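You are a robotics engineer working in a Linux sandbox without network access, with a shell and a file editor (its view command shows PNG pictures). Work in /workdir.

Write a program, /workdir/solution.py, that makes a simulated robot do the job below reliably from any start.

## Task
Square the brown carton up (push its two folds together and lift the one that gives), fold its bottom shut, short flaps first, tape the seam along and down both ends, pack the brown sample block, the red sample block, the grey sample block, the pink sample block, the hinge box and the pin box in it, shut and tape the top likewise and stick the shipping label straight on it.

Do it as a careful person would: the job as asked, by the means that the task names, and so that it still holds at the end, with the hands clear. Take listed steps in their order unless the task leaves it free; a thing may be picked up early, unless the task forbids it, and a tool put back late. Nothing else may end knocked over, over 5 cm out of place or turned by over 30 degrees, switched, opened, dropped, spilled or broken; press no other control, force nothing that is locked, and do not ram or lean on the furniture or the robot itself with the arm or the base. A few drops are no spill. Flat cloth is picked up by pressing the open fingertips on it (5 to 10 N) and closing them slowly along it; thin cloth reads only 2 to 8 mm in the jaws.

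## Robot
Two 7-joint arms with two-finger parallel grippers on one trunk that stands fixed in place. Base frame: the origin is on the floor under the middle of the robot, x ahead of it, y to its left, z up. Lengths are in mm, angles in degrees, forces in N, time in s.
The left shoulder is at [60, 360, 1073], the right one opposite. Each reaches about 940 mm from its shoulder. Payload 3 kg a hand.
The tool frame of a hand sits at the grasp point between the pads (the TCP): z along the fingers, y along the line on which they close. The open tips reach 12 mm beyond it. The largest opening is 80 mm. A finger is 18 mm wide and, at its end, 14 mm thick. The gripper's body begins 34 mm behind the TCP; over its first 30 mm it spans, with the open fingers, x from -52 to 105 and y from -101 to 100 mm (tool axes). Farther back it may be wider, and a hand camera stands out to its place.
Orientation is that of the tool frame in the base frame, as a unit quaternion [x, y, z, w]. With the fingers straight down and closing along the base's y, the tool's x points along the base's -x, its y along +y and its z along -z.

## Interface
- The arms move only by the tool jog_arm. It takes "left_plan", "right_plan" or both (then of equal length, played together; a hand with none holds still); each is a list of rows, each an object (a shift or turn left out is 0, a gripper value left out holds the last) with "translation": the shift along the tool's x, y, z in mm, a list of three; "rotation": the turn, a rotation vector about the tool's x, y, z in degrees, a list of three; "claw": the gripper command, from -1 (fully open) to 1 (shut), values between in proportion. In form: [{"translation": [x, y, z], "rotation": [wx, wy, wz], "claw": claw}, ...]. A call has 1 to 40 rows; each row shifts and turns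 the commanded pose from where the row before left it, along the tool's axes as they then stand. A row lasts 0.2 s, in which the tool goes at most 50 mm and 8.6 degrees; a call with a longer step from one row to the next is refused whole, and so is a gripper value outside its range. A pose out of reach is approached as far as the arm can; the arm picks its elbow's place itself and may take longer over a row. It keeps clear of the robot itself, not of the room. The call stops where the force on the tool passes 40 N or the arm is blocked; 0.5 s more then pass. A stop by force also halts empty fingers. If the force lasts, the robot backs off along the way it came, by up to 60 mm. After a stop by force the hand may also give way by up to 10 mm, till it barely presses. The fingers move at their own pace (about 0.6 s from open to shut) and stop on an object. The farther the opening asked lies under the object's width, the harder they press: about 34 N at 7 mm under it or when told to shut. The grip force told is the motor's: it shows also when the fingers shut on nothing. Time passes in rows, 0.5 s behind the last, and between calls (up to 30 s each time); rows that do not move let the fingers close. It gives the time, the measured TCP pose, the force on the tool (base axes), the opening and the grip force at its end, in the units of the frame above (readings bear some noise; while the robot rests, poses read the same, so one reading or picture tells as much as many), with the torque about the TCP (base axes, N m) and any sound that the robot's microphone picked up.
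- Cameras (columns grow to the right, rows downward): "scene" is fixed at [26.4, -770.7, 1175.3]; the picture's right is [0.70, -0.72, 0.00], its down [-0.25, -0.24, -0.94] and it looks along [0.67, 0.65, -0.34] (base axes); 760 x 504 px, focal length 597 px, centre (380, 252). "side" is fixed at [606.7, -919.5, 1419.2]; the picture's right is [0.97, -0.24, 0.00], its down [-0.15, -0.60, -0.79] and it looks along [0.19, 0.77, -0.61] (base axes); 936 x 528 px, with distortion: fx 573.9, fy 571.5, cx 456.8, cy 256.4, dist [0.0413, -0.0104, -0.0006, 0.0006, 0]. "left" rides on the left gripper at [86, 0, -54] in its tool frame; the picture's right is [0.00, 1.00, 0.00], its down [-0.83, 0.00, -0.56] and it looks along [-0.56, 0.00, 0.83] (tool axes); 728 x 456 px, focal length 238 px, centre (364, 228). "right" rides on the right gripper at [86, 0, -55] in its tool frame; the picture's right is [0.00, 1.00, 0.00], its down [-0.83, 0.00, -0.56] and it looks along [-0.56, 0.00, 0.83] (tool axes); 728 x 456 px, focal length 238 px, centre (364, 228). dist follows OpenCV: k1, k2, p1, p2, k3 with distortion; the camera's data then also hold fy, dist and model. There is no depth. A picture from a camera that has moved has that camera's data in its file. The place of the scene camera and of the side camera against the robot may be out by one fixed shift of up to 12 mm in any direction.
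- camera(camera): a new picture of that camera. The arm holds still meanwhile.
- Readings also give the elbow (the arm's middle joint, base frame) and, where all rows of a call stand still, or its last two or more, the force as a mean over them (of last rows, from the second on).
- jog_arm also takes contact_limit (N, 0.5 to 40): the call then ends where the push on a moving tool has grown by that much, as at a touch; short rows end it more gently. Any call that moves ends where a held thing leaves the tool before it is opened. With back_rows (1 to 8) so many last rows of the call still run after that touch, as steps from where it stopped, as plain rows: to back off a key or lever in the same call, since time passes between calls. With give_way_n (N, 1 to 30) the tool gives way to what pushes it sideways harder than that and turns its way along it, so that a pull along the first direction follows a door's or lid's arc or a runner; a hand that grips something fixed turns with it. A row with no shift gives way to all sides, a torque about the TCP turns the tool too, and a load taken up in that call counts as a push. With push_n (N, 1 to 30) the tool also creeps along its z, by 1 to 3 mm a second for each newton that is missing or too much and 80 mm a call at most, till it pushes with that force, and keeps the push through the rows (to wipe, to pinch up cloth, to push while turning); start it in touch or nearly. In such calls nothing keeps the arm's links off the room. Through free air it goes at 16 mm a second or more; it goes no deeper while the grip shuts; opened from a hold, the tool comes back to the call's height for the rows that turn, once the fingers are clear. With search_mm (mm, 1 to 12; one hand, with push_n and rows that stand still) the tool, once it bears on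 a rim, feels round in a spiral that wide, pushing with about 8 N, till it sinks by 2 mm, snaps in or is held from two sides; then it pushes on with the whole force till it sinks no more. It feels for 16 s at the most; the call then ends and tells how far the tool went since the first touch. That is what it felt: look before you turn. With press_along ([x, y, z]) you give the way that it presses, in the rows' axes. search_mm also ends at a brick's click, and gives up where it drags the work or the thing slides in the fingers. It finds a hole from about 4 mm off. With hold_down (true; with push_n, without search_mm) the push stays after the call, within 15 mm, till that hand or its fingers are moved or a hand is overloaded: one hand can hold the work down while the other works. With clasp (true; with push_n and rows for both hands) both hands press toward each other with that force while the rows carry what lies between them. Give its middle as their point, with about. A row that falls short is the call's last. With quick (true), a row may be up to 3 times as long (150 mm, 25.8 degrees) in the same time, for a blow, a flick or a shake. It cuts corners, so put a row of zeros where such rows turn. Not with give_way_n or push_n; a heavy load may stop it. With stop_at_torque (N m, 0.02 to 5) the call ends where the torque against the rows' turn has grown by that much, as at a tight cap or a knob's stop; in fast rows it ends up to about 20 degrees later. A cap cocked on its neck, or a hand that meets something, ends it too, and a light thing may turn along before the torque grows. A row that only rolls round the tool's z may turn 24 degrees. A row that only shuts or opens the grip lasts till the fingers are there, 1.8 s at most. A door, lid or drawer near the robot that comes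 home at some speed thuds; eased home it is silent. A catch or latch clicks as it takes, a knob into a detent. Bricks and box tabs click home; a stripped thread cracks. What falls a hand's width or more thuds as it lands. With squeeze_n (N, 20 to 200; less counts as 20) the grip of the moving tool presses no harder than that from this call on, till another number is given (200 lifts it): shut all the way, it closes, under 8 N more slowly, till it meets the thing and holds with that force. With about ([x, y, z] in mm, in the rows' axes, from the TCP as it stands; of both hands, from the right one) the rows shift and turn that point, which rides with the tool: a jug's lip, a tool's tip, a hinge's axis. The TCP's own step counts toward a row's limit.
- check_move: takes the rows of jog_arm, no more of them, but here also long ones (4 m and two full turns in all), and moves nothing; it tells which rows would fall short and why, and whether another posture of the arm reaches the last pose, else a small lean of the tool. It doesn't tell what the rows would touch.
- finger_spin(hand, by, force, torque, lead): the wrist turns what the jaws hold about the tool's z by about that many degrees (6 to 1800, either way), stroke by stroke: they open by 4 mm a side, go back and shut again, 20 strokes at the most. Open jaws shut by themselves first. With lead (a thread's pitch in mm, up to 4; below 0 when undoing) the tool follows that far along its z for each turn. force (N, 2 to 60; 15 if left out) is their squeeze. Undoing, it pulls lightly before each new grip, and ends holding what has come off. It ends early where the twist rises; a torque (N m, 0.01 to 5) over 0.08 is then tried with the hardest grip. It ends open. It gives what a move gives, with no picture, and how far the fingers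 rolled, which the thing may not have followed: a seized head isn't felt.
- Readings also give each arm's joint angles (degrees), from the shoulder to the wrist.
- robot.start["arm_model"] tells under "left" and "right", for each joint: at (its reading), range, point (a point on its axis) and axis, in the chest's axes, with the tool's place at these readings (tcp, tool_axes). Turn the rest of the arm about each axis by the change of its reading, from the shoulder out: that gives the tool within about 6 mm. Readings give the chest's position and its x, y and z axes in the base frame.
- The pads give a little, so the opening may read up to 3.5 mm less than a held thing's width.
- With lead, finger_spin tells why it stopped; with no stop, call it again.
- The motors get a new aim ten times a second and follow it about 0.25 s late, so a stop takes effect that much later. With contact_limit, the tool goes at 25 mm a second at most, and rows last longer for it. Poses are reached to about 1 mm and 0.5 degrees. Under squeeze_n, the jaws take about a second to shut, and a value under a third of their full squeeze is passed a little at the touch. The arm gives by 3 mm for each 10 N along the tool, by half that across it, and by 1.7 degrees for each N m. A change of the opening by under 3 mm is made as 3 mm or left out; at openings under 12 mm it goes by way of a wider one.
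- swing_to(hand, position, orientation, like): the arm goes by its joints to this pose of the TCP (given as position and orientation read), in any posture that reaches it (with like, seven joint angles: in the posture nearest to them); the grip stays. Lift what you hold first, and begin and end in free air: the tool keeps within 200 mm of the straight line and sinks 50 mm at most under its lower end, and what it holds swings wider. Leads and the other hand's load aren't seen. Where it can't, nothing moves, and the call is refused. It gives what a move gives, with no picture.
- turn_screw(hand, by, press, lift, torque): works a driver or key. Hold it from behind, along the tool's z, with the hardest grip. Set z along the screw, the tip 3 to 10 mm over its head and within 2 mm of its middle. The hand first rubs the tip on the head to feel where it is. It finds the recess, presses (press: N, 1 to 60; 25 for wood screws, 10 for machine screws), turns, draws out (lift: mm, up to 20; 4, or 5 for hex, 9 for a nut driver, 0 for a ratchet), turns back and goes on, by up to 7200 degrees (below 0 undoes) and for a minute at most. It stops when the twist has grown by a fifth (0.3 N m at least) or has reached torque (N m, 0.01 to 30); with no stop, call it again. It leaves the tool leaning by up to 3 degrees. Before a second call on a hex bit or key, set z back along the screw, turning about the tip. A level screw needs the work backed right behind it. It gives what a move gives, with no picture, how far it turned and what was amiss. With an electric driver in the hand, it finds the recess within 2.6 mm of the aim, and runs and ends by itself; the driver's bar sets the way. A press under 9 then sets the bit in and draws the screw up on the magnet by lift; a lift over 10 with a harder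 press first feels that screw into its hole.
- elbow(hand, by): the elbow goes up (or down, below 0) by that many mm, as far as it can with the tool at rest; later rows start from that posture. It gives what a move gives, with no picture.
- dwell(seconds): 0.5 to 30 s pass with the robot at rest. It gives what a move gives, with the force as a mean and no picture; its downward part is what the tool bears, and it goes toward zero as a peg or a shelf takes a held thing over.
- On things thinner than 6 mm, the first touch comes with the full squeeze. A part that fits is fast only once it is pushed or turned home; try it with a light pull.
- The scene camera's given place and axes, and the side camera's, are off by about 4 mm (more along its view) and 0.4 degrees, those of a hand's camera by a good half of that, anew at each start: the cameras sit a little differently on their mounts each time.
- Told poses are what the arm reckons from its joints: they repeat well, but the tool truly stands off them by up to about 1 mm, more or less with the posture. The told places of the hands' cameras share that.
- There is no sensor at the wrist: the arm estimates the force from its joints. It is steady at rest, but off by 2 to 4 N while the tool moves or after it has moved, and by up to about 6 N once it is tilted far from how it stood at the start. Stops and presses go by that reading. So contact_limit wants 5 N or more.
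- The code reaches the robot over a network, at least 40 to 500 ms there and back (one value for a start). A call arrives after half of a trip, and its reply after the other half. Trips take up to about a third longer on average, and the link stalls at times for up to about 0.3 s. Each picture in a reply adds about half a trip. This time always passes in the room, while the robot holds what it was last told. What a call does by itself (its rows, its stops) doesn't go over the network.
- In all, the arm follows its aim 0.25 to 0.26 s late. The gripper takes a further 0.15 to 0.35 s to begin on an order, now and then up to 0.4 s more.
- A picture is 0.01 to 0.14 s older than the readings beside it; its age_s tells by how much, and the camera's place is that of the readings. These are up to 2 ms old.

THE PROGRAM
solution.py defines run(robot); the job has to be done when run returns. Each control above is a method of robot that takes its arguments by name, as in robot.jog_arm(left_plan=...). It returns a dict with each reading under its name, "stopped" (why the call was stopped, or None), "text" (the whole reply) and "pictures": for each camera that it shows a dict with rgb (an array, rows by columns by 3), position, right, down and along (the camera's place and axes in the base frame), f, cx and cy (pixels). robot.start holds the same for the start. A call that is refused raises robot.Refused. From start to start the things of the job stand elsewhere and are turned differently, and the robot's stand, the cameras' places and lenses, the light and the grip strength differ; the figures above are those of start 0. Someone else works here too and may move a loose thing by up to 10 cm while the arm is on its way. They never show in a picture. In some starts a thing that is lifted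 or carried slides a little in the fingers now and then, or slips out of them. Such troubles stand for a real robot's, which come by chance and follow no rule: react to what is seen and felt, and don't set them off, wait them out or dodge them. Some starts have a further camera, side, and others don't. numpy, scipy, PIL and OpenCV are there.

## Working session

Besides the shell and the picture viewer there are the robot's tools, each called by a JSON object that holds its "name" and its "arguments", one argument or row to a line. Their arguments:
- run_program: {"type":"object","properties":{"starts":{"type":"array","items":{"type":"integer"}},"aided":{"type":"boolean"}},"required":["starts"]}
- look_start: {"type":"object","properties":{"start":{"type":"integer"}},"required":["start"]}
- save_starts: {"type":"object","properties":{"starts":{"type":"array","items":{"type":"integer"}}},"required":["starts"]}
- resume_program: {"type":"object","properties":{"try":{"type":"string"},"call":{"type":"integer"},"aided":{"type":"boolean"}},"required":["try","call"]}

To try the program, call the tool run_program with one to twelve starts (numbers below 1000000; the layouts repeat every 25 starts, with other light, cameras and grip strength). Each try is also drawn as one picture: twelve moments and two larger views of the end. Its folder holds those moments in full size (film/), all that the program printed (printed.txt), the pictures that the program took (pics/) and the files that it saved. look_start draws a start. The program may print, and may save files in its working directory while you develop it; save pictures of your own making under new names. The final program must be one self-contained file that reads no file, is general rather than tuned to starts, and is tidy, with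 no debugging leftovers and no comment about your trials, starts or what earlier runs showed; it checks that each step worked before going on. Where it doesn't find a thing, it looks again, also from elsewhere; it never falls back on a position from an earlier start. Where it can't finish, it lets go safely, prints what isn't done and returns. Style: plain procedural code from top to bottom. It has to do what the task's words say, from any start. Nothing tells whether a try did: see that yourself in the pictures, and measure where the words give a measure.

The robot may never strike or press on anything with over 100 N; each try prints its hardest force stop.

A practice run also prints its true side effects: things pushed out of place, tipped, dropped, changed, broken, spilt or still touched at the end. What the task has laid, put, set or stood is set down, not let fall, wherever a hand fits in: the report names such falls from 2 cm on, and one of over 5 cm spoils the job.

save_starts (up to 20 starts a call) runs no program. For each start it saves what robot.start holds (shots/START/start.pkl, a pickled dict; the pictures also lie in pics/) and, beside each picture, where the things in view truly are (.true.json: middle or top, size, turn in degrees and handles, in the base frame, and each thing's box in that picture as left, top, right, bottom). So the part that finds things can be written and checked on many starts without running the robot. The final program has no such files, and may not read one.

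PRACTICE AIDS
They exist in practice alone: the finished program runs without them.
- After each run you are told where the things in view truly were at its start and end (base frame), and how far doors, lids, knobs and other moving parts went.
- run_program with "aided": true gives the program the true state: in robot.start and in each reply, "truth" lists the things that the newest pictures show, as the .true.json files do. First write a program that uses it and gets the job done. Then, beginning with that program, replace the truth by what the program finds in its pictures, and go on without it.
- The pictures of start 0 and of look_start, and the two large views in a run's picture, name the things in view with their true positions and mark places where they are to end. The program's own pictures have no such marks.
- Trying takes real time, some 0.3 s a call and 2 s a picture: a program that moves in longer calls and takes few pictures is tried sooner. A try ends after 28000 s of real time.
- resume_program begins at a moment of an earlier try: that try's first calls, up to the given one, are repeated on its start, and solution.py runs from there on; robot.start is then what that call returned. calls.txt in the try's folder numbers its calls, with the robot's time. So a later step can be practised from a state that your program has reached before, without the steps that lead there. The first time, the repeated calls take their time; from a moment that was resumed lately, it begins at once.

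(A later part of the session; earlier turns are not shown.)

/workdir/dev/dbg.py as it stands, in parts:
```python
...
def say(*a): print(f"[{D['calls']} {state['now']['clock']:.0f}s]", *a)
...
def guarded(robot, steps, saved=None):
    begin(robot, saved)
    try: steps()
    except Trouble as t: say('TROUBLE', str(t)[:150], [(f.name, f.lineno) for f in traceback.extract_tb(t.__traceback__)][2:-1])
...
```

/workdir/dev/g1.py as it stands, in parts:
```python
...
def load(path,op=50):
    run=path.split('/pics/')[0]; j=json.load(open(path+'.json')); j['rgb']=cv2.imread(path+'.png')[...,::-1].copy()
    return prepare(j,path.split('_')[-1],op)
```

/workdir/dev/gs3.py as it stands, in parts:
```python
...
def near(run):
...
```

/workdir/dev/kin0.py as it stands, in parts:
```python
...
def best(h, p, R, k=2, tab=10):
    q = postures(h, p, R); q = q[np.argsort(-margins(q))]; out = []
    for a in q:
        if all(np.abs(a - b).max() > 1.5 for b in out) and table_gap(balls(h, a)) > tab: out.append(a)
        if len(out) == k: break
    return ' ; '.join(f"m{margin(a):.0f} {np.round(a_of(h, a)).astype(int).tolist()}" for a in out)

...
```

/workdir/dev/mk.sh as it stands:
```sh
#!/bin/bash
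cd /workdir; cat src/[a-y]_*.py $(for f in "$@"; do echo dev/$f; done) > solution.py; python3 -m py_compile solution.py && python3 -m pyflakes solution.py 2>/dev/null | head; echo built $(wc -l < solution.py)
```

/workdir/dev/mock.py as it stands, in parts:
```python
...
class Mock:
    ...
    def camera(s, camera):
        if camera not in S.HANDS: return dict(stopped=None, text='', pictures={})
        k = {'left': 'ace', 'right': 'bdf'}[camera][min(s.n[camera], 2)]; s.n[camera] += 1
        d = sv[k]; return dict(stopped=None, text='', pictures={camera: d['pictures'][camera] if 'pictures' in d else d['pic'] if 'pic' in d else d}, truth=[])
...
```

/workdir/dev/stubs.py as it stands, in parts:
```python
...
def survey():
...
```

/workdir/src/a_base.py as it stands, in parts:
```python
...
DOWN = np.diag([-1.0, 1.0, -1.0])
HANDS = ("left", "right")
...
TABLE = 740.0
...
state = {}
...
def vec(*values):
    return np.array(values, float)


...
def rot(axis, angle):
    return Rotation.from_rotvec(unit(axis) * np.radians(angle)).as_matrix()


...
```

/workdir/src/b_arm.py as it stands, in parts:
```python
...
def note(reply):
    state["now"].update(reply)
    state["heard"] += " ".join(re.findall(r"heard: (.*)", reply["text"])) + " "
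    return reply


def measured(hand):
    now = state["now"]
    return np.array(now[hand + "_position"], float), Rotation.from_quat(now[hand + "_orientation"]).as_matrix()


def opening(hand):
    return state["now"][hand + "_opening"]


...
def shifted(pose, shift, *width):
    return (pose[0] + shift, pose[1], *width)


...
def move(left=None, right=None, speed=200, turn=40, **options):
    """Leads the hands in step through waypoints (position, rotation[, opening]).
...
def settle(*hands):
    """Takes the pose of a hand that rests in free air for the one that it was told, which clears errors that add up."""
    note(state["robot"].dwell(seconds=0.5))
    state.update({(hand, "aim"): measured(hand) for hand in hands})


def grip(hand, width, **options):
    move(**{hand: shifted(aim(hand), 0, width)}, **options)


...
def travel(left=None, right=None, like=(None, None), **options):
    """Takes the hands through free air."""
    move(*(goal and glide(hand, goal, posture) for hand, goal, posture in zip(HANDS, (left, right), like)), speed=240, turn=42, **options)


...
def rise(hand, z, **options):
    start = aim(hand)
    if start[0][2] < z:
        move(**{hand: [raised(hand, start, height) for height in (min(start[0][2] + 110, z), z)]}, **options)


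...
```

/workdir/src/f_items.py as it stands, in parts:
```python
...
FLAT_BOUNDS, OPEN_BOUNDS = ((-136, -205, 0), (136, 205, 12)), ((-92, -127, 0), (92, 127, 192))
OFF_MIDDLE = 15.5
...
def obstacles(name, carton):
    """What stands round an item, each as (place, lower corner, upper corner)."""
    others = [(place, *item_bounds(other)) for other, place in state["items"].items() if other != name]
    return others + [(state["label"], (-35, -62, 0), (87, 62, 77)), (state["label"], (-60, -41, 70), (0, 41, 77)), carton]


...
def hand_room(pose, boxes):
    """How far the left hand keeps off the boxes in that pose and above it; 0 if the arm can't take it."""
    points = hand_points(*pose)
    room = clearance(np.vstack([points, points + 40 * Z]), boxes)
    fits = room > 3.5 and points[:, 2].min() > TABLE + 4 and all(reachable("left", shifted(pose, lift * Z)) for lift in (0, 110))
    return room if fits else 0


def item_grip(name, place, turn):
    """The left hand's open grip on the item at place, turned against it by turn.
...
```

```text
truly, at the start (base frame, mm): brown carton middle [735.0, -155.0, 742.0], turned -90.0 degrees; sample block middle [768.0, 137.0, 751.0], turned 20.0 degrees; brown carton inside top [690.0, -155.0, 828.0], turned -90.0 degrees; sample block middle [657.0, 216.0, 751.0], turned 173.0 degrees; sample block middle [681.0, 45.0, 751.0], turned -93.0 degrees; sample block middle [782.0, 247.0, 751.0], turned 161.0 degrees; hinge box middle [761.0, 45.0, 756.0], turned -88.0 degrees; pin box middle [878.0, 185.0, 756.0], turned 31.0 degrees; shipping label middle [865.0, 75.0, 815.0], turned -90.0 degrees; brown carton back bottom flap middle [641.0, -325.0, 752.0], turned to 0.0 degrees (shut 90.0, open 0.0); brown carton right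 bottom flap middle [645.0, -360.0, 745.0], turned to -0.0 degrees (shut 90.0, open 0.0); brown carton back wall middle [735.0, -325.0, 752.0], turned to 178.0 degrees (shut 90.0, open 0.0); brown carton front bottom flap middle [641.0, -155.0, 742.0], turned to 0.0 degrees (shut 90.0, open 0.0); brown carton left bottom flap middle [645.0, -120.0, 749.0], turned to 0.0 degrees (shut 90.0, open 0.0); brown carton left wall middle [735.0, -120.0, 749.0], turned to 2.0 degrees (shut 90.0, open 0.0); brown carton back top flap middle [829.0, -325.0, 752.0], turned to 0.0 degrees (shut 90.0, open 0.0)
truly, at the end (base frame, mm): brown carton middle [694.0, -265.0, 792.0], turned -54.0 degrees; sample block middle [659.0, -293.0, 754.0], turned 35.0 degrees; brown carton inside top [624.0, -316.0, 748.0], turned -54.0 degrees; sample block middle [590.0, -342.0, 755.0], turned 35.0 degrees; sample block middle [659.0, -293.0, 776.0], turned -146.0 degrees; sample block middle [588.0, -342.0, 776.0], turned 35.0 degrees; hinge box middle [658.0, -292.0, 803.0], turned -145.0 degrees; pin box middle [588.0, -342.0, 803.0], turned 36.0 degrees; shipping label middle [596.0, -346.0, 845.0], turned -145.0 degrees; red tape gun middle [731.0, -576.0, 769.0], turned 10.0 degrees; brown carton right wall middle [697.0, -417.0, 792.0], turned to 87.8 degrees (shut 90.0, open 0.0); brown carton right top flap middle [670.0, -383.0, 839.0], turned to 90.8 degrees (shut 90.0, open 0.0); brown carton left top flap middle [581.0, -253.0, 839.0], turned to 90.8 degrees (shut 90.0, open 0.0); brown carton back top flap middle [592.0, -346.0, 843.0], turned to 90.2 degrees (shut 90.0, open 0.0); brown carton back wall middle [557.0, -371.0, 792.0], turned to 92.2 degrees (shut 90.0, open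 0.0); brown carton left wall middle [555.0, -219.0, 792.0], turned to 87.8 degrees (shut 90.0, open 0.0)
truly, parts that move: brown carton back bottom flap turns from 90 (shut) to 0 (open) degrees: 0 at the start, -2.8 to 90.3 on the way, 90 at the end; brown carton right bottom flap turns from 90 (shut) to 0 (open) degrees: -0 at the start, -0.6 to 172 on the way, 89.7 at the end; brown carton back wall turns from 90 (shut) to 0 (open) degrees: 178 at the start, 85.3 to 178 on the way, 92.2 at the end; brown carton front bottom flap turns from 90 (shut) to 0 (open) degrees: 0 at the start, 0 to 90.3 on the way, 90 at the end; brown carton left bottom flap turns from 90 (shut) to 0 (open) degrees: 0 at the start, -0.4 to 172 on the way, 89.7 at the end; brown carton left wall turns from 90 (shut) to 0 (open) degrees: 2 at the start, 2 to 94.7 on the way, 87.8 at the end; brown carton back top flap turns from 90 (shut) to 0 (open) degrees: 0 at the start, 0 to 90.3 on the way, 90.2 at the end; brown carton right wall turns from 90 (shut) to 0 (open) degrees: 2 at the start, 2 to 94.7 on the way, 87.8 at the end
[160 335s] whole True [0, 0, 0, 2, 0] 170.8
[504 983s] whole True [0, 0, 0, 2, 0] 174.3
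The carton is packed, taped and labelled.
[553 1081s] press_label@551 put_gun_back@553 label [-39.2  -4.2  -1.2] thuds []

start 22: the program ran to its end; ended at 1140 s after 546 calls; force stops 0; side effects: none; picture: runs/081_start22/film.png
truly, at the start (base frame, mm): brown carton middle [735.0, -205.0, 742.0], turned -90.0 degrees; sample block middle [580.0, -14.0, 751.0], turned 14.0 degrees; brown carton inside top [690.0, -205.0, 828.0], turned -90.0 degrees; sample block middle [579.0, 80.0, 751.0], turned -1.0 degrees; sample block middle [672.0, 195.0, 751.0], turned 164.0 degrees; sample block middle [775.0, 88.0, 751.0], turned -119.0 degrees; hinge box middle [761.0, -5.0, 756.0], turned -88.0 degrees; pin box middle [696.0, -14.0, 756.0], turned -80.0 degrees; shipping label middle [865.0, 25.0, 815.0], turned -90.0 degrees; brown carton left bottom flap middle [645.0, -170.0, 749.0], turned to 0.0 degrees (shut 90.0, open 0.0); brown carton front bottom flap middle [641.0, -205.0, 742.0], turned to 0.0 degrees (shut 90.0, open 0.0); brown carton back bottom flap middle [641.0, -375.0, 752.0], turned to 0.0 degrees (shut 90.0, open 0.0); brown carton left wall middle [735.0, -170.0, 749.0], turned to 2.0 degrees (shut 90.0, open 0.0); brown carton back wall middle [735.0, -375.0, 752.0], turned to 178.0 degrees (shut 90.0, open 0.0); brown carton right bottom flap middle [645.0, -410.0, 745.0], turned to -0.0 degrees (shut 90.0, open 0.0); brown carton right wall middle [735.0, -411.0, 745.0], turned to 2.0 degrees (shut 90.0, open 0.0)
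truly, at the end (base frame, mm): brown carton middle [692.0, -262.0, 792.0], turned -53.0 degrees; sample block middle [658.0, -290.0, 754.0], turned -142.0 degrees; brown carton inside top [623.0, -314.0, 748.0], turned -53.0 degrees; sample block middle [590.0, -342.0, 755.0], turned -143.0 degrees; sample block middle [659.0, -289.0, 776.0], turned -142.0 degrees; sample block middle [590.0, -342.0, 776.0], turned -143.0 degrees; hinge box middle [657.0, -290.0, 803.0], turned -142.0 degrees; pin box middle [590.0, -341.0, 803.0], turned 37.0 degrees; shipping label middle [595.0, -345.0, 845.0], turned -144.0 degrees; red tape gun middle [732.0, -628.0, 769.0], turned 10.0 degrees; brown carton left top flap middle [579.0, -253.0, 838.0], turned to 91.3 degrees (shut 90.0, open 0.0); brown carton right wall middle [698.0, -414.0, 792.0], turned to 87.8 degrees (shut 90.0, open 0.0); brown carton right top flap middle [671.0, -380.0, 838.0], turned to 91.2 degrees (shut 90.0, open 0.0); brown carton front top flap middle [658.0, -288.0, 843.0], turned to 90.2 degrees (shut 90.0, open 0.0); brown carton left wall middle [551.0, -219.0, 792.0], turned to 87.8 degrees (shut 90.0, open 0.0); brown carton right bottom flap middle [671.0, -380.0, 745.0], turned to 89.7 degrees (shut 90.0, open 0.0)
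truly, parts that move: brown carton left bottom flap turns from 90 (shut) to 0 (open) degrees: 0 at the start, -0.2 to 172 on the way, 89.7 at the end; brown carton front bottom flap turns from 90 (shut) to 0 (open) degrees: 0 at the start, 0 to 90.3 on the way, 90 at the end; brown carton back bottom flap turns from 90 (shut) to 0 (open) degrees: 0 at the start, -2.7 to 90.3 on the way, 90 at the end; brown carton left wall turns from 90 (shut) to 0 (open) degrees: 2 at the start, 2 to 95.2 on the way, 87.8 at the end; brown carton back wall turns from 90 (shut) to 0 (open) degrees: 178 at the start, 84.8 to 178 on the way, 92.2 at the end; brown carton right bottom flap turns from 90 (shut) to 0 (open) degrees: -0 at the start, -0 to 172 on the way, 89.7 at the end; brown carton right wall turns from 90 (shut) to 0 (open) degrees: 2 at the start, 2 to 95.2 on the way, 87.8 at the end; brown carton back top flap turns from 90 (shut) to 0 (open) degrees: 0 at the start, 0 to 90.3 on the way, 90.2 at the end
[220 454s] whole True [0, 0, 0, 2, 0] 169.2
[498 1035s] whole True [0, 0, 0, 4, 0] 171.4
The carton is packed, taped and labelled.
[546 1139s] press_label@544 put_gun_back@546 label [-42.6  -5.8   0.4] thuds []

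start 23: the program ran to its end; ended at 811 s after 459 calls; force stops 0; side effects: none; picture: runs/081_start23/film.png
truly, at the start (base frame, mm): brown carton middle [765.0, -216.0, 742.0], turned -90.0 degrees; sample block middle [649.0, 92.0, 751.0], turned -85.0 degrees; brown carton inside top [720.0, -216.0, 828.0], turned -90.0 degrees; sample block middle [725.0, 97.0, 751.0], turned -74.0 degrees; sample block middle [736.0, 212.0, 751.0], turned 95.0 degrees; sample block middle [723.0, -18.0, 751.0], turned 82.0 degrees; hinge box middle [630.0, 192.0, 756.0], turned 66.0 degrees; pin box middle [851.0, 168.0, 756.0], turned 33.0 degrees; shipping label middle [806.0, 10.0, 815.0], turned -90.0 degrees; brown carton left bottom flap middle [675.0, -180.0, 749.0], turned to 0.0 degrees (shut 90.0, open 0.0); brown carton front bottom flap middle [671.0, -215.0, 742.0], turned to 0.0 degrees (shut 90.0, open 0.0); brown carton back bottom flap middle [670.0, -385.0, 752.0], turned to 0.0 degrees (shut 90.0, open 0.0); brown carton left wall middle [765.0, -181.0, 749.0], turned to 2.0 degrees (shut 90.0, open 0.0); brown carton right bottom flap middle [674.0, -420.0, 745.0], turned to -0.0 degrees (shut 90.0, open 0.0); brown carton back wall middle [764.0, -386.0, 752.0], turned to 178.0 degrees (shut 90.0, open 0.0); brown carton right wall middle [764.0, -421.0, 745.0], turned to 2.0 degrees (shut 90.0, open 0.0)
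truly, at the end (base frame, mm): brown carton middle [695.0, -174.0, 792.0], turned -90.0 degrees; sample block middle [651.0, -174.0, 755.0], turned -178.0 degrees; brown carton inside top [609.0, -173.0, 748.0], turned -90.0 degrees; sample block middle [563.0, -176.0, 755.0], turned -179.0 degrees; sample block middle [651.0, -174.0, 777.0], turned 2.0 degrees; sample block middle [723.0, -18.0, 751.0], turned 82.0 degrees; hinge box middle [580.0, 331.0, 756.0], turned 91.0 degrees; pin box middle [775.0, 346.0, 756.0], turned 91.0 degrees; shipping label middle [806.0, 10.0, 815.0], turned -90.0 degrees; brown carton right top flap middle [608.0, -298.0, 882.0], turned to 0.3 degrees (shut 90.0, open 0.0); brown carton left top flap middle [609.0, -54.0, 882.0], turned to -0.2 degrees (shut 90.0, open 0.0); brown carton right wall middle [608.0, -298.0, 792.0], turned to 87.7 degrees (shut 90.0, open 0.0); brown carton back top flap middle [522.0, -179.0, 886.0], turned to 0.1 degrees (shut 90.0, open 0.0); label feeder middle [832.0, 10.0, 777.0], turned -90.0 degrees; brown carton front top flap middle [695.0, -174.0, 886.0], turned to 0.1 degrees (shut 90.0, open 0.0); brown carton left wall middle [609.0, -55.0, 792.0], turned to 87.7 degrees (shut 90.0, open 0.0)
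truly, parts that move: brown carton left bottom flap turns from 90 (shut) to 0 (open) degrees: 0 at the start, -0.5 to 172 on the way, 90 at the end; brown carton front bottom flap turns from 90 (shut) to 0 (open) degrees: 0 at the start, 0 to 90.3 on the way, 90.2 at the end; brown carton back bottom flap turns from 90 (shut) to 0 (open) degrees: 0 at the start, -3 to 90.3 on the way, 90.3 at the end; brown carton left wall turns from 90 (shut) to 0 (open) degrees: 2 at the start, 2 to 96 on the way, 87.7 at the end; brown carton right bottom flap turns from 90 (shut) to 0 (open) degrees: -0 at the start, -0.4 to 172 on the way, 90 at the end; brown carton back wall turns from 90 (shut) to 0 (open) degrees: 178 at the start, 84 to 178 on the way, 92.3 at the end; brown carton right wall turns from 90 (shut) to 0 (open) degrees: 2 at the start, 2 to 96 on the way, 87.7 at the end; brown carton right top flap turns from 90 (shut) to 0 (open) degrees: -0 at the start, -0 to 0.4 on the way, 0.3 at the end
survey: the pink sample block was not found
[171 344s] whole True [0, 0, 0, 0, 0] 169.6
pack_items: there is no room to get at the pink sample block
pack_items: there is no room to get at the pink sample block
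pack_items: there is no room to get at the pink sample block
pack_items: there is no room to get at the pink sample block
Stopped, because it went wrong four times. Not done: pack it, carry it to the taping place, fold the top's short flaps, fold the top's long flaps, tape the top, carry it to the labelling place, take the label, lay it on the carton, press it down, put the tape gun back.
[459 811s] park_gun@173 turn_carton_over@199 label None thuds []

start 24: the program ran to its end; ended at 936 s after 478 calls; force stops 0; side effects: none; picture: runs/081_start24/film.png
truly, at the start (base frame, mm): brown carton middle [735.0, -155.0, 742.0], turned -90.0 degrees; sample block middle [564.0, -53.0, 751.0], turned 89.0 degrees; brown carton inside top [690.0, -155.0, 828.0], turned -90.0 degrees; sample block middle [597.0, 240.0, 751.0], turned -170.0 degrees; sample block middle [666.0, 52.0, 751.0], turned 93.0 degrees; sample block middle [681.0, 150.0, 751.0], turned -88.0 degrees; hinge box middle [720.0, 232.0, 756.0], turned -173.0 degrees; pin box middle [773.0, 26.0, 756.0], turned -157.0 degrees; shipping label middle [865.0, 75.0, 815.0], turned -90.0 degrees; brown carton back bottom flap middle [641.0, -325.0, 752.0], turned to 0.0 degrees (shut 90.0, open 0.0); brown carton right bottom flap middle [645.0, -360.0, 745.0], turned to -0.0 degrees (shut 90.0, open 0.0); brown carton back wall middle [735.0, -325.0, 752.0], turned to 178.0 degrees (shut 90.0, open 0.0); brown carton front bottom flap middle [641.0, -155.0, 742.0], turned to 0.0 degrees (shut 90.0, open 0.0); brown carton right wall middle [735.0, -360.0, 745.0], turned to 2.0 degrees (shut 90.0, open 0.0); brown carton left bottom flap middle [645.0, -120.0, 749.0],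 turned to 0.0 degrees (shut 90.0, open 0.0); brown carton left wall middle [735.0, -120.0, 749.0], turned to 2.0 degrees (shut 90.0, open 0.0)
truly, at the end (base frame, mm): brown carton middle [695.0, -261.0, 792.0], turned -54.0 degrees; sample block middle [660.0, -292.0, 754.0], turned -144.0 degrees; brown carton inside top [625.0, -312.0, 748.0], turned -54.0 degrees; sample block middle [593.0, -340.0, 754.0], turned 36.0 degrees; sample block middle [663.0, -292.0, 776.0], turned -144.0 degrees; sample block middle [592.0, -341.0, 776.0], turned -143.0 degrees; hinge box middle [660.0, -291.0, 803.0], turned -144.0 degrees; pin box middle [593.0, -340.0, 803.0], turned 36.0 degrees; shipping label middle [595.0, -342.0, 845.0], turned -144.0 degrees; red tape gun middle [730.0, -577.0, 769.0], turned 11.0 degrees; brown carton right wall middle [698.0, -413.0, 792.0], turned to 87.8 degrees (shut 90.0, open 0.0); brown carton right top flap middle [671.0, -379.0, 839.0], turned to 90.9 degrees (shut 90.0, open 0.0); brown carton left top flap middle [582.0, -250.0, 839.0], turned to 90.2 degrees (shut 90.0, open 0.0); brown carton back top flap middle [593.0, -343.0, 843.0], turned to 90.2 degrees (shut 90.0, open 0.0); brown carton right bottom flap middle [671.0, -379.0, 745.0], turned to 89.7 degrees (shut 90.0, open 0.0); brown carton back wall middle [558.0, -368.0, 792.0], turned to 92.2 degrees (shut 90.0, open 0.0)
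truly, parts that move: brown carton back bottom flap turns from 90 (shut) to 0 (open) degrees: 0 at the start, -2.7 to 90.3 on the way, 90 at the end; brown carton right bottom flap turns from 90 (shut) to 0 (open) degrees: -0 at the start, -0.3 to 172 on the way, 89.7 at the end; brown carton back wall turns from 90 (shut) to 0 (open) degrees: 178 at the start, 85.1 to 178 on the way, 92.2 at the end; brown carton front bottom flap turns from 90 (shut) to 0 (open) degrees: 0 at the start, 0 to 90.3 on the way, 90 at the end; brown carton right wall turns from 90 (shut) to 0 (open) degrees: 2 at the start, 2 to 94.9 on the way, 87.8 at the end; brown carton left bottom flap turns from 90 (shut) to 0 (open) degrees: 0 at the start, -0.4 to 172 on the way, 89.7 at the end; brown carton left wall turns from 90 (shut) to 0 (open) degrees: 2 at the start, 2 to 94.9 on the way, 87.8 at the end; brown carton right top flap turns from 90 (shut) to 0 (open) degrees: -0 at the start, -0.3 to 172 on the way, 90.9 at the end
[178 360s] whole True [0, 0, 0, 4, 0] 173.1
[430 840s] whole True [0, 2, 0, 4, 0] 173.9
The carton is packed, taped and labelled.
[478 936s] press_label@476 put_gun_back@478 label [-42.7  -4.2   1.4] thuds []
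```

```bash
cd /workdir
cat > dev/t.sh <<'EOF'
#!/bin/bash
# t.sh run from to
awk -v a=$2 -v b=$3 '$1>=a && $1<=b' /workdir/runs/$1/trace.txt | grep -v " settle " | sed -e 's/ T\[[^]]*\]//g; s/ q\[[^]]*\]//g; s/; the commanded pose is now.*heard/ heard/; s/; the commanded pose is now.*//; s/stopped in row//; s/the force on the tool changed by as much as was asked/TOUCH/; s/the held thing left the tool/LEFT/' | cut -c1-${4:-150}
EOF
chmod +x dev/t.sh; echo == 19; dev/t.sh 081_start19 244 285; echo == 3; dev/t.sh 081_start3 258 275
```

```text
== 19
244 521.1 set_item_down [635, -173, 990] F[0.8, 0.0, 0.1] o62.6  
245 525.0 approach_item [600, 83, 990] F[1.0, -1.2, 0.1] o80.1  
246 526.6 approach_item [600, 83, 854] F[1.4, -0.4, 1.7] o80.1  
249 529.7 bring_item [601, 83, 791] F[0.2, -0.2, 0.4] o61.9  
250 531.6 bring_item [601, 83, 763] F[-0.3, -0.7, 1.3] o61.9  
251 533.5 bring_item [601, 83, 763] F[0.5, -0.7, 0.6] o47.6  
252 534.6 bring_item [601, 84, 778] F[0.0, 0.1, -0.9] o47.6  
253 536.6 bring_item [601, 84, 990] F[0.2, 0.1, -1.0] o47.6  
254 544.3 bring_item [582, -173, 990] F[-0.5, -0.1, -0.6] o47.6  
257 548.5 set_item_down [580, -176, 785] F[0.2, 0.7, -0.7] o47.6  
259 550.9 set_item_down [581, -174, 778] F[-0.4, 0.7, 0.2] o47.6  
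260 552.2 set_item_down [581, -174, 778] F[-0.3, 0.9, 0.7] o62.6  
261 553.3 set_item_down [581, -174, 808] F[1.2, -0.8, -0.5] o62.6  
262 555.0 set_item_down [580, -174, 990] F[0.7, 0.6, -0.4] o62.6  
263 558.2 approach_item [773, 210, 991] F[0.1, -0.2, 0.2] o80.1  
264 559.7 approach_item [773, 210, 854] F[1.5, 0.0, 1.3] o80.1  
267 563.0 bring_item [775, 212, 791] F[0.6, 0.0, 0.4] o61.9  
268 564.8 bring_item [776, 212, 763] F[-0.1, -0.6, 0.6] o61.9  
269 566.5 bring_item [776, 212, 763] F[0.0, -0.6, 0.6] o47.6  
270 567.7 bring_item [775, 212, 778] F[-0.3, -0.8, -0.9] o47.6  
271 569.8 bring_item [774, 211, 934] F[-0.3, 0.3, 0.7] o17.5  5 (left hand): LEFT
272 570.9 bring_item [775, 212, 990] F[0.1, -0.9, -1.4] o0.0  
273 574.4 find_items [670, 110, 1029] F[-0.8, 0.3, 1.3] o80.1  
275 577.4 find_items [690, 219, 1030] F[0.2, 0.0, -0.4] o80.1  
277 581.2 find_items [671, 21, 1030] F[0.1, -0.9, 1.0] o80.1  
279 585.0 find_items [601, 119, 1030] F[0.1, 0.4, 0.9] o80.1  
281 587.6 back_off [601, 119, 1080] F[-0.4, -0.9, 1.5] o80.1  
283 592.4 find_carton [603, 58, 1056] F[0.0, 0.5, 0.7] o80.1 | [602, -406, 1056] F[0.2, -1.4, -0.2] o44.1  
== 3
258 544.5 set_item_down [634, -175, 991] F[-2.3, -0.7, -0.3] o62.6  
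259 550.8 approach_item [616, 63, 992] F[-2.2, -0.4, 0.0] o79.9  
260 552.4 approach_item [616, 64, 854] F[-1.3, 0.2, 0.3] o79.9  
263 555.4 bring_item [614, 64, 790] F[-0.8, -0.5, 0.3] o61.9  
264 557.3 bring_item [614, 65, 763] F[-1.3, 0.7, 1.2] o61.9  
265 559.0 bring_item [614, 65, 763] F[-1.0, 0.8, 1.1] o47.6  
266 560.1 bring_item [614, 65, 778] F[-1.7, -0.9, -0.4] o47.6  
267 561.9 bring_item [614, 64, 990] F[-1.3, -0.9, -1.6] o47.6  
268 564.0 bring_item [616, -65, 990] F[-0.4, -0.4, 0.5] o32.6  6 (left hand): LEFT heard: thud
269 566.2 bring_item [582, -173, 990] F[-1.0, -1.7, 0.5] o0.0  
271 576.2 find_items [670, 109, 1029] F[-1.5, -0.4, 0.1] o79.9  
273 579.3 find_items [691, 219, 1028] F[-0.9, 0.4, 0.6] o79.9  
275 581.5 find_items [670, 19, 1028] F[-1.5, -0.9, -0.2] o79.9  
```

```bash
cd /workdir && cat dev/mont.py; python3 dev/mont.py /tmp/m.png 2 0.9 runs/081_start19/pics/274_left.png runs/081_start19/pics/276_left.png runs/081_start3/pics/272_left.png runs/081_start3/pics/276_left.png; python3 - <<'EOF'
import pickle,glob
for r in ('081_start19','081_start3'):
    f=sorted(glob.glob(f'/workdir/runs/{r}/carton*.pkl'))[-1]; d=pickle.load(open(f,'rb')); print(d['state']['items']); print(d['truth']['sample block'])
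EOF
```

```text
import sys, cv2, numpy as np
# usage: mont.py out cols scale file[:x0,y0,x1,y1] ...
out, cols, sc = sys.argv[1], int(sys.argv[2]), float(sys.argv[3])
ims = []
for a in sys.argv[4:]:
    f, *c = a.split(':')
    im = cv2.imread(f)
    if c:
        x0, y0, x1, y1 = map(int, c[0].split(',')); im = im[y0:y1, x0:x1]
    im = cv2.resize(im, None, fx=sc, fy=sc, interpolation=cv2.INTER_CUBIC if sc > 1 else cv2.INTER_AREA)
    cv2.putText(im, f.split('/')[-1][:-4], (4, 14), 0, 0.5, (0, 255, 255), 1)
    ims.append(im)
H = max(i.shape[0] for i in ims); W = max(i.shape[1] for i in ims)
ims = [cv2.copyMakeBorder(i, 0, H - i.shape[0], 0, W - i.shape[1], 0) for i in ims]
while len(ims) % cols: ims.append(np.zeros_like(ims[0]))
cv2.imwrite(out, np.vstack([np.hstack(ims[i:i + cols]) for i in range(0, len(ims), cols)]))
{'grey sample block': array([775., 196.,  90.]), 'pink sample block': array([680.21673094,  98.02071414, 272.204789  ]), 'hinge box': array([7.43193521e+02, 2.82600825e+02, 9.79672321e-02]), 'pin box': array([774.54329412,  74.26552381, 134.97909238])}
{'name': 'sample block', 'centre': [681.0, 100.0, 751.0], 'size': [70.0, 48.0, 22.0], 'yaw': -88.0, 'tilt': 0, 'foot_top_z': [740.0, 762.0], 'at': 639.3}
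{'red sample block': array([598.42314365,  63.62513549, 181.9597935 ]), 'grey sample block': array([700., 134.,   0.]), 'pink sample block': array([706.55682866, 226.62940118, 343.50940369]), 'hinge box': array([765.88575672,  35.57513633, 287.14837133]), 'pin box': array([859.98370257, 188.64386344, 272.47633176])}
{'name': 'sample block', 'centre': [706.0, 227.0, 751.0], 'size': [70.0, 48.0, 22.0], 'yaw': -18.0, 'tilt': 0, 'foot_top_z': [740.0, 762.0], 'at': 630.9}[ WARN:0@0.007] global loadsave.cpp:275 findDecoder imread_('runs/081_start19/pics/274_left.png'): can't open/read file: check file path/integrity
Traceback (most recent call last):
  File "/workdir/dev/mont.py", line 10, in <module>
    im = cv2.resize(im, None, fx=sc, fy=sc, interpolation=cv2.INTER_CUBIC if sc > 1 else cv2.INTER_AREA)
cv2.error: OpenCV(4.12.0) /io/opencv/modules/imgproc/src/resize.cpp:4208: error: (-215:Assertion failed) !ssize.empty() in function 'resize'
```

View /tmp/m.png

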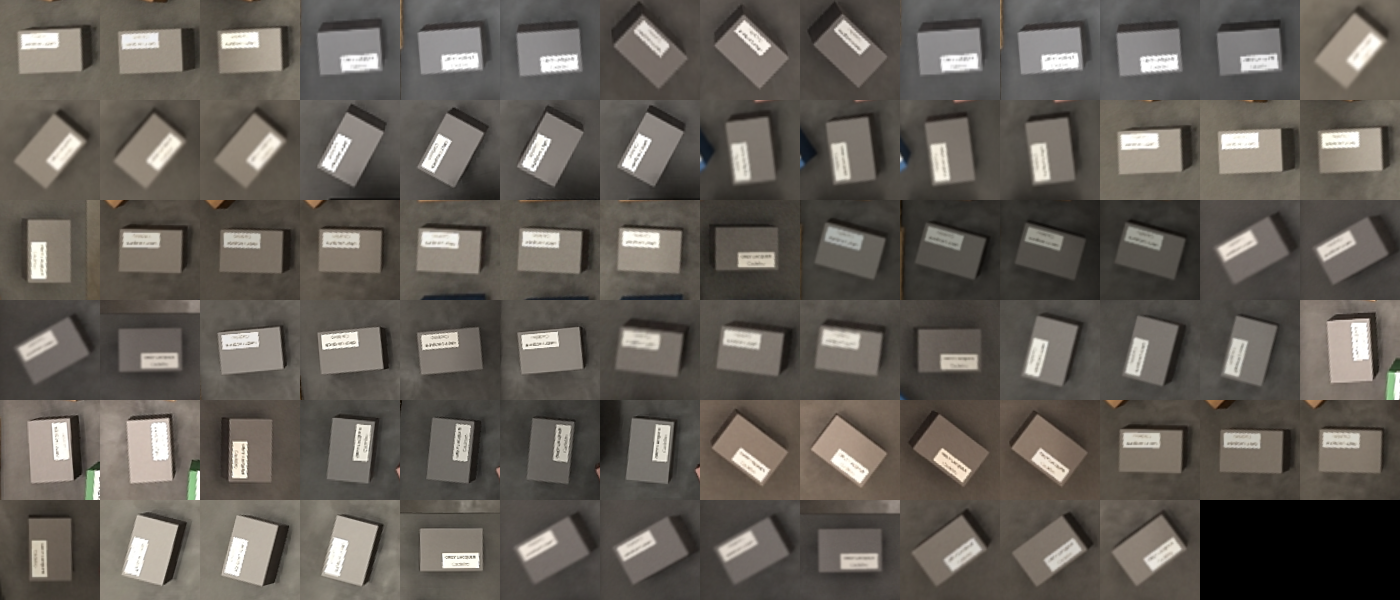

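```bash
cd /workdir && ls runs/081_start19/pics | grep png | awk -F_ '$1>285 && $1<310' | tr '\n' ' '; echo; ls runs/081_start3/pics | grep png | awk -F_ '$1>280 && $1<305' | tr '\n' ' '; a=($(ls runs/081_start19/pics/*_left.png | tail -4)); b=($(ls runs/081_start3/pics/*_left.png | tail -4)); python3 dev/mont.py /tmp/m.png 2 0.9 ${a[0]} ${a[1]} ${b[0]} ${b[2]}
```

```text
290_left.png 299_right.png 309_left.png 
285_left.png 293_right.png 304_left.png 
```

View /tmp/m.png

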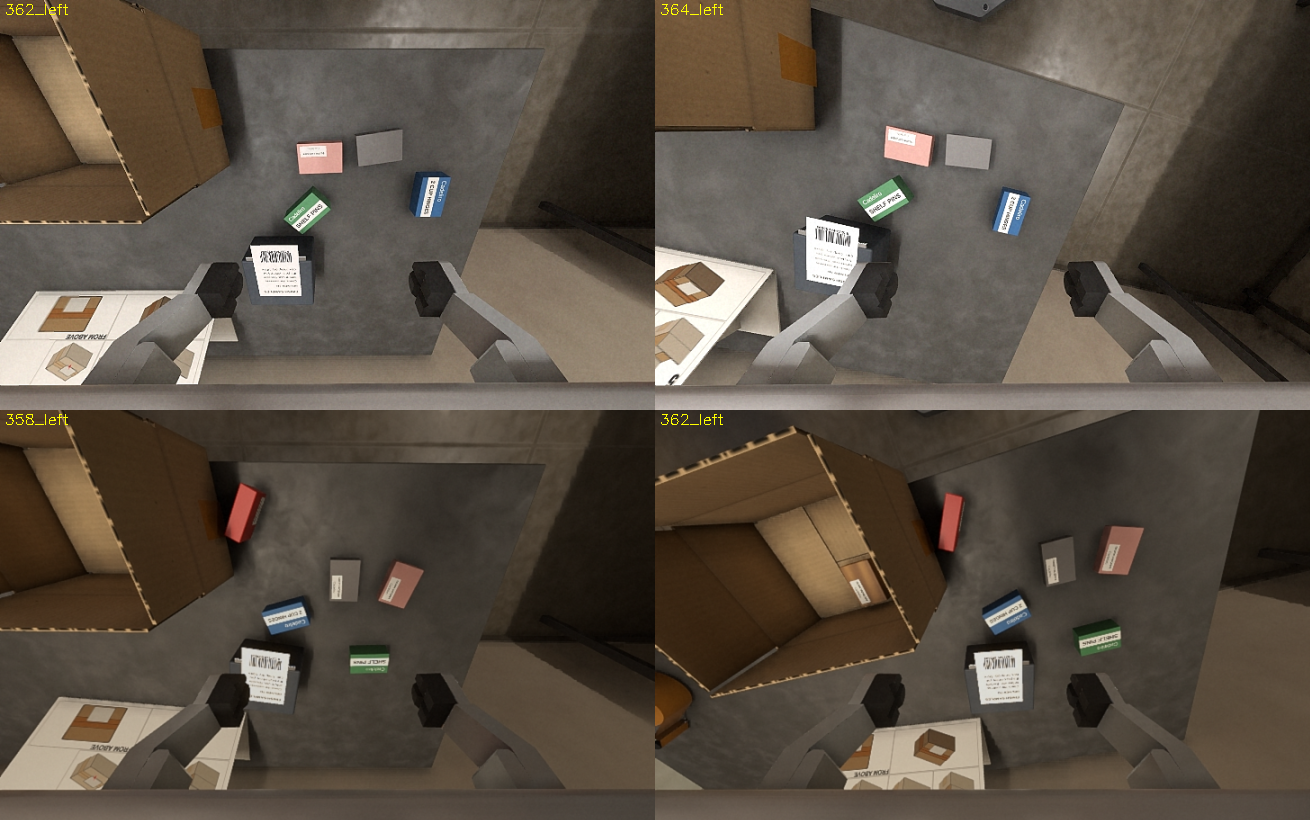

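```bash
cd /workdir && dev/t.sh 081_start19 222 243 120; grep -n "LEFT\|thud" <(dev/t.sh 081_start19 1 400); dev/t.sh 081_start19 10 32 120; sed -n 271p runs/081_start19/trace.txt | cut -c1-400
```

```text
223 487.9 pack_items [602, -495, 1102] F[-0.2, -0.1, 0.8] o44.1  
224 491.5 find_items [670, 110, 1030] F[0.2, -0.5, 0.1] o80.1  
227 495.9 approach_item [664, 201, 989] F[-0.3, 0.5, -0.6] o80.1  
228 497.4 approach_item [664, 201, 852] F[0.2, 0.3, 0.4] o80.1  
231 500.7 bring_item [664, 202, 791] F[1.3, -0.8, 0.7] o61.9  
232 502.5 bring_item [664, 201, 763] F[-0.9, 0.3, 0.3] o61.9  
233 504.2 bring_item [664, 201, 763] F[-0.6, 0.4, 0.3] o47.6  
234 505.4 bring_item [663, 202, 778] F[1.3, -0.5, -1.1] o47.6  
235 507.3 bring_item [663, 201, 990] F[1.0, -0.5, 0.5] o47.6  
236 510.3 bring_item [634, -175, 990] F[-0.3, -0.3, 0.4] o47.6  
239 514.4 set_item_down [634, -174, 786] F[0.7, -0.1, 0.0] o47.6  
241 516.9 set_item_down [634, -174, 776] F[-0.1, 0.8, 0.7] o47.6  
242 518.3 set_item_down [634, -174, 777] F[1.1, -0.2, 0.7] o62.6  
243 519.4 set_item_down [634, -174, 807] F[1.0, 0.9, 0.7] o62.6  
204:271 569.8 bring_item [774, 211, 934] F[-0.3, 0.3, 0.7] o17.5  5 (left hand): LEFT
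10 14.3 approach_item [668, -57, 880] F[-0.5, 1.1, 0.9] o80.1  
11 15.4 approach_item [668, -58, 853] F[1.2, -0.1, 0.2] o80.1  
14 18.8 bring_item [669, -57, 791] F[1.0, -0.1, 0.6] o61.9  
15 20.7 bring_item [669, -57, 763] F[1.0, -0.4, 0.2] o61.9  
16 22.4 bring_item [669, -56, 763] F[0.6, 0.1, -0.3] o47.6  
17 23.6 bring_item [668, -57, 778] F[0.6, -0.3, -0.8] o47.6  
18 25.1 bring_item [669, -57, 879] F[0.4, 0.6, -0.2] o47.6  
19 27.5 bring_item [776, 179, 879] F[-1.1, 0.0, -0.1] o47.6  
21 30.4 set_item_down [775, 180, 780] F[0.2, 0.1, 0.1] o47.6  
23 33.9 set_item_down [775, 179, 763] F[0.2, 0.6, 1.5] o47.6  6 (left hand): TOUCH; the c 
24 35.0 set_item_down [775, 179, 763] F[0.1, 0.6, 1.6] o61.6  
25 36.1 set_item_down [775, 180, 793] F[0.2, 0.4, 0.1] o61.6  
26 37.7 set_item_down [775, 179, 880] F[0.2, -0.1, 0.7] o61.6  
27 42.8 approach_item [736, -24, 879] F[0.8, -1.0, 1.0] o79.4  
28 43.7 approach_item [736, -24, 858] F[0.8, 0.2, 1.7] o79.4  
31 46.9 bring_item [737, -23, 796] F[0.4, -0.7, 0.7] o59.5  
32 48.8 bring_item [737, -23, 767] F[1.0, 1.3, -1.1] o59.5  
```

```bash
cd /workdir && for r in runs/0{69,73,77,78,81}_start*; do [ -f $r/trace.txt ] || continue; python3 - $r <<'EOF'
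import sys,re
L=open(sys.argv[1]+'/trace.txt').read().split('\n'); out=[]; pick=None
for i,l in enumerate(L):
    m=re.match(r'(\d+) \S+ (\w+) \[(-?\d+), (-?\d+), (\d+)\].* o([\d.]+)',l)
    if not m: continue
    n,who,x,y,z,o=m.groups(); z=int(z)
    if who=='bring_item' and z<772 and 40<float(o)<75: pick=z
    if 'held thing left' in l and who in('bring_item','set_item_down','find_items'): out.append(f'LEFT@{n}(z{z},y{y})')
    if who=='set_item_down' and 'as much as was asked' in l:
        inside=int(y)<-100; d=z-pick
        if inside: d=min((d-k for k in (4,26,48)),key=abs)
        if abs(d)>2: out.append(f"{'in' if inside else 'tb'}{d:+d}@{n}")
if out: print(sys.argv[1][5:],' '.join(out))
EOF
done
```

```text
069_start1 LEFT@35(z880,y-22)
073_start17 LEFT@282(z990,y124) in+5@355
077_start0 LEFT@270(z989,y148) LEFT@338(z907,y270)
077_start1 LEFT@472(z959,y48)
077_start4 LEFT@343(z786,y284)
078_start10 LEFT@452(z960,y180)
078_start12 LEFT@64(z885,y45)
078_start2 LEFT@18(z878,y-21) LEFT@314(z887,y47) LEFT@326(z990,y46) LEFT@354(z784,y106) tb+16@358
078_start3 tb+4@40
081_start18 LEFT@285(z904,y138)
081_start19 LEFT@271(z934,y211)
081_start3 LEFT@268(z990,y-65)
081_start5 LEFT@266(z778,y375) tb+11@269
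```

```bash
cd /workdir && cat > dev/x1.py <<'EOF'

def run(robot):
    def things():
        r = state['robot'].camera(camera='left'); note(r)
        return [t for t in r['truth'] if t['name'] in ('sample block', 'hinge box', 'pin box')]
    def steps():
        for h in HANDS: state[h, 'load'] = None
        state['shape'] = None
        survey(); log = {k: [] for k in 'ABC'}
        for k in range(27):
            var = 'ABC'[k % 3]
            travel(left=(vec(670, 110, 1000), rot(Y, 8) @ DOWN, 80)); ts = things()
            places = [(vec(*t['centre'][:2], t['yaw']), t) for t in ts]; best = None
            for place, t in places:
                if t['name'] != 'sample block' or abs(t['centre'][2] - 751) > 2: continue
                boxes = [(p, (-37, -25, 0), (37, 25, u['foot_top_z'][1] - TABLE)) for p, u in places if u is not t] + obstacles('', (state['carton'], *FLAT_BOUNDS))[-3:]
                for turn in (0, 180):
                    hold = item_grip('red sample block', place, turn); axes = rot(Z, place[2] + turn)
                    hold = shifted(hold, (0 if var == 'A' else -8.5) * Z + (OFF_MIDDLE if var == 'C' else 0) * axes[:, 0], hold[2])
                    room = hand_room(shifted(hold, 3 * Z, hold[2]), boxes) - 0.02 * np.linalg.norm(place[:2] - (680, 130))
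                    if room > 0 and (best is None or room > best[0]): best = room, hold
            if best is None: break
            hold = best[1]
            travel(left=shifted(hold, 90 * Z, hold[2])); settle('left'); move(left=shifted(hold, 20 * Z), speed=120)
            if move(left=hold, contact_limit=7): rise('left', 880); log[var].append('T'); continue
            grip('left', 0, squeeze_n=20 if var == 'A' else 200)
            move(left=shifted(hold, 15 * Z), speed=40); move(left=shifted(hold, 140 * Z))
            move(left=[shifted(hold, vec(0, -60, 140)), shifted(hold, 140 * Z)], speed=60)
            p, R = measured('left'); near = min(things(), key=lambda t: np.linalg.norm(t['centre'] - p))
            d = near['centre'][2] - p[2] - (751 - hold[0][2])
            if opening('left') < 40: log[var].append(f'DROP{k}')
            else:
                log[var].append('.' if abs(d) < 1.6 and min(near['tilt'], 180 - near['tilt']) < 3 else f"({k}:{d:.0f},{near['tilt']})")
                move(left=shifted(hold, 50 * Z)); move(left=shifted(hold, -2 * Z), contact_limit=6, speed=25)
            grip('left', 62); rise('left', 880)
        say({k: ''.join(v) for k, v in log.items()}, state['now']['left_grip_force'])
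    guarded(robot, steps)
EOF
bash dev/mk.sh dbg.py x1.py
```

```text
built 1867
```

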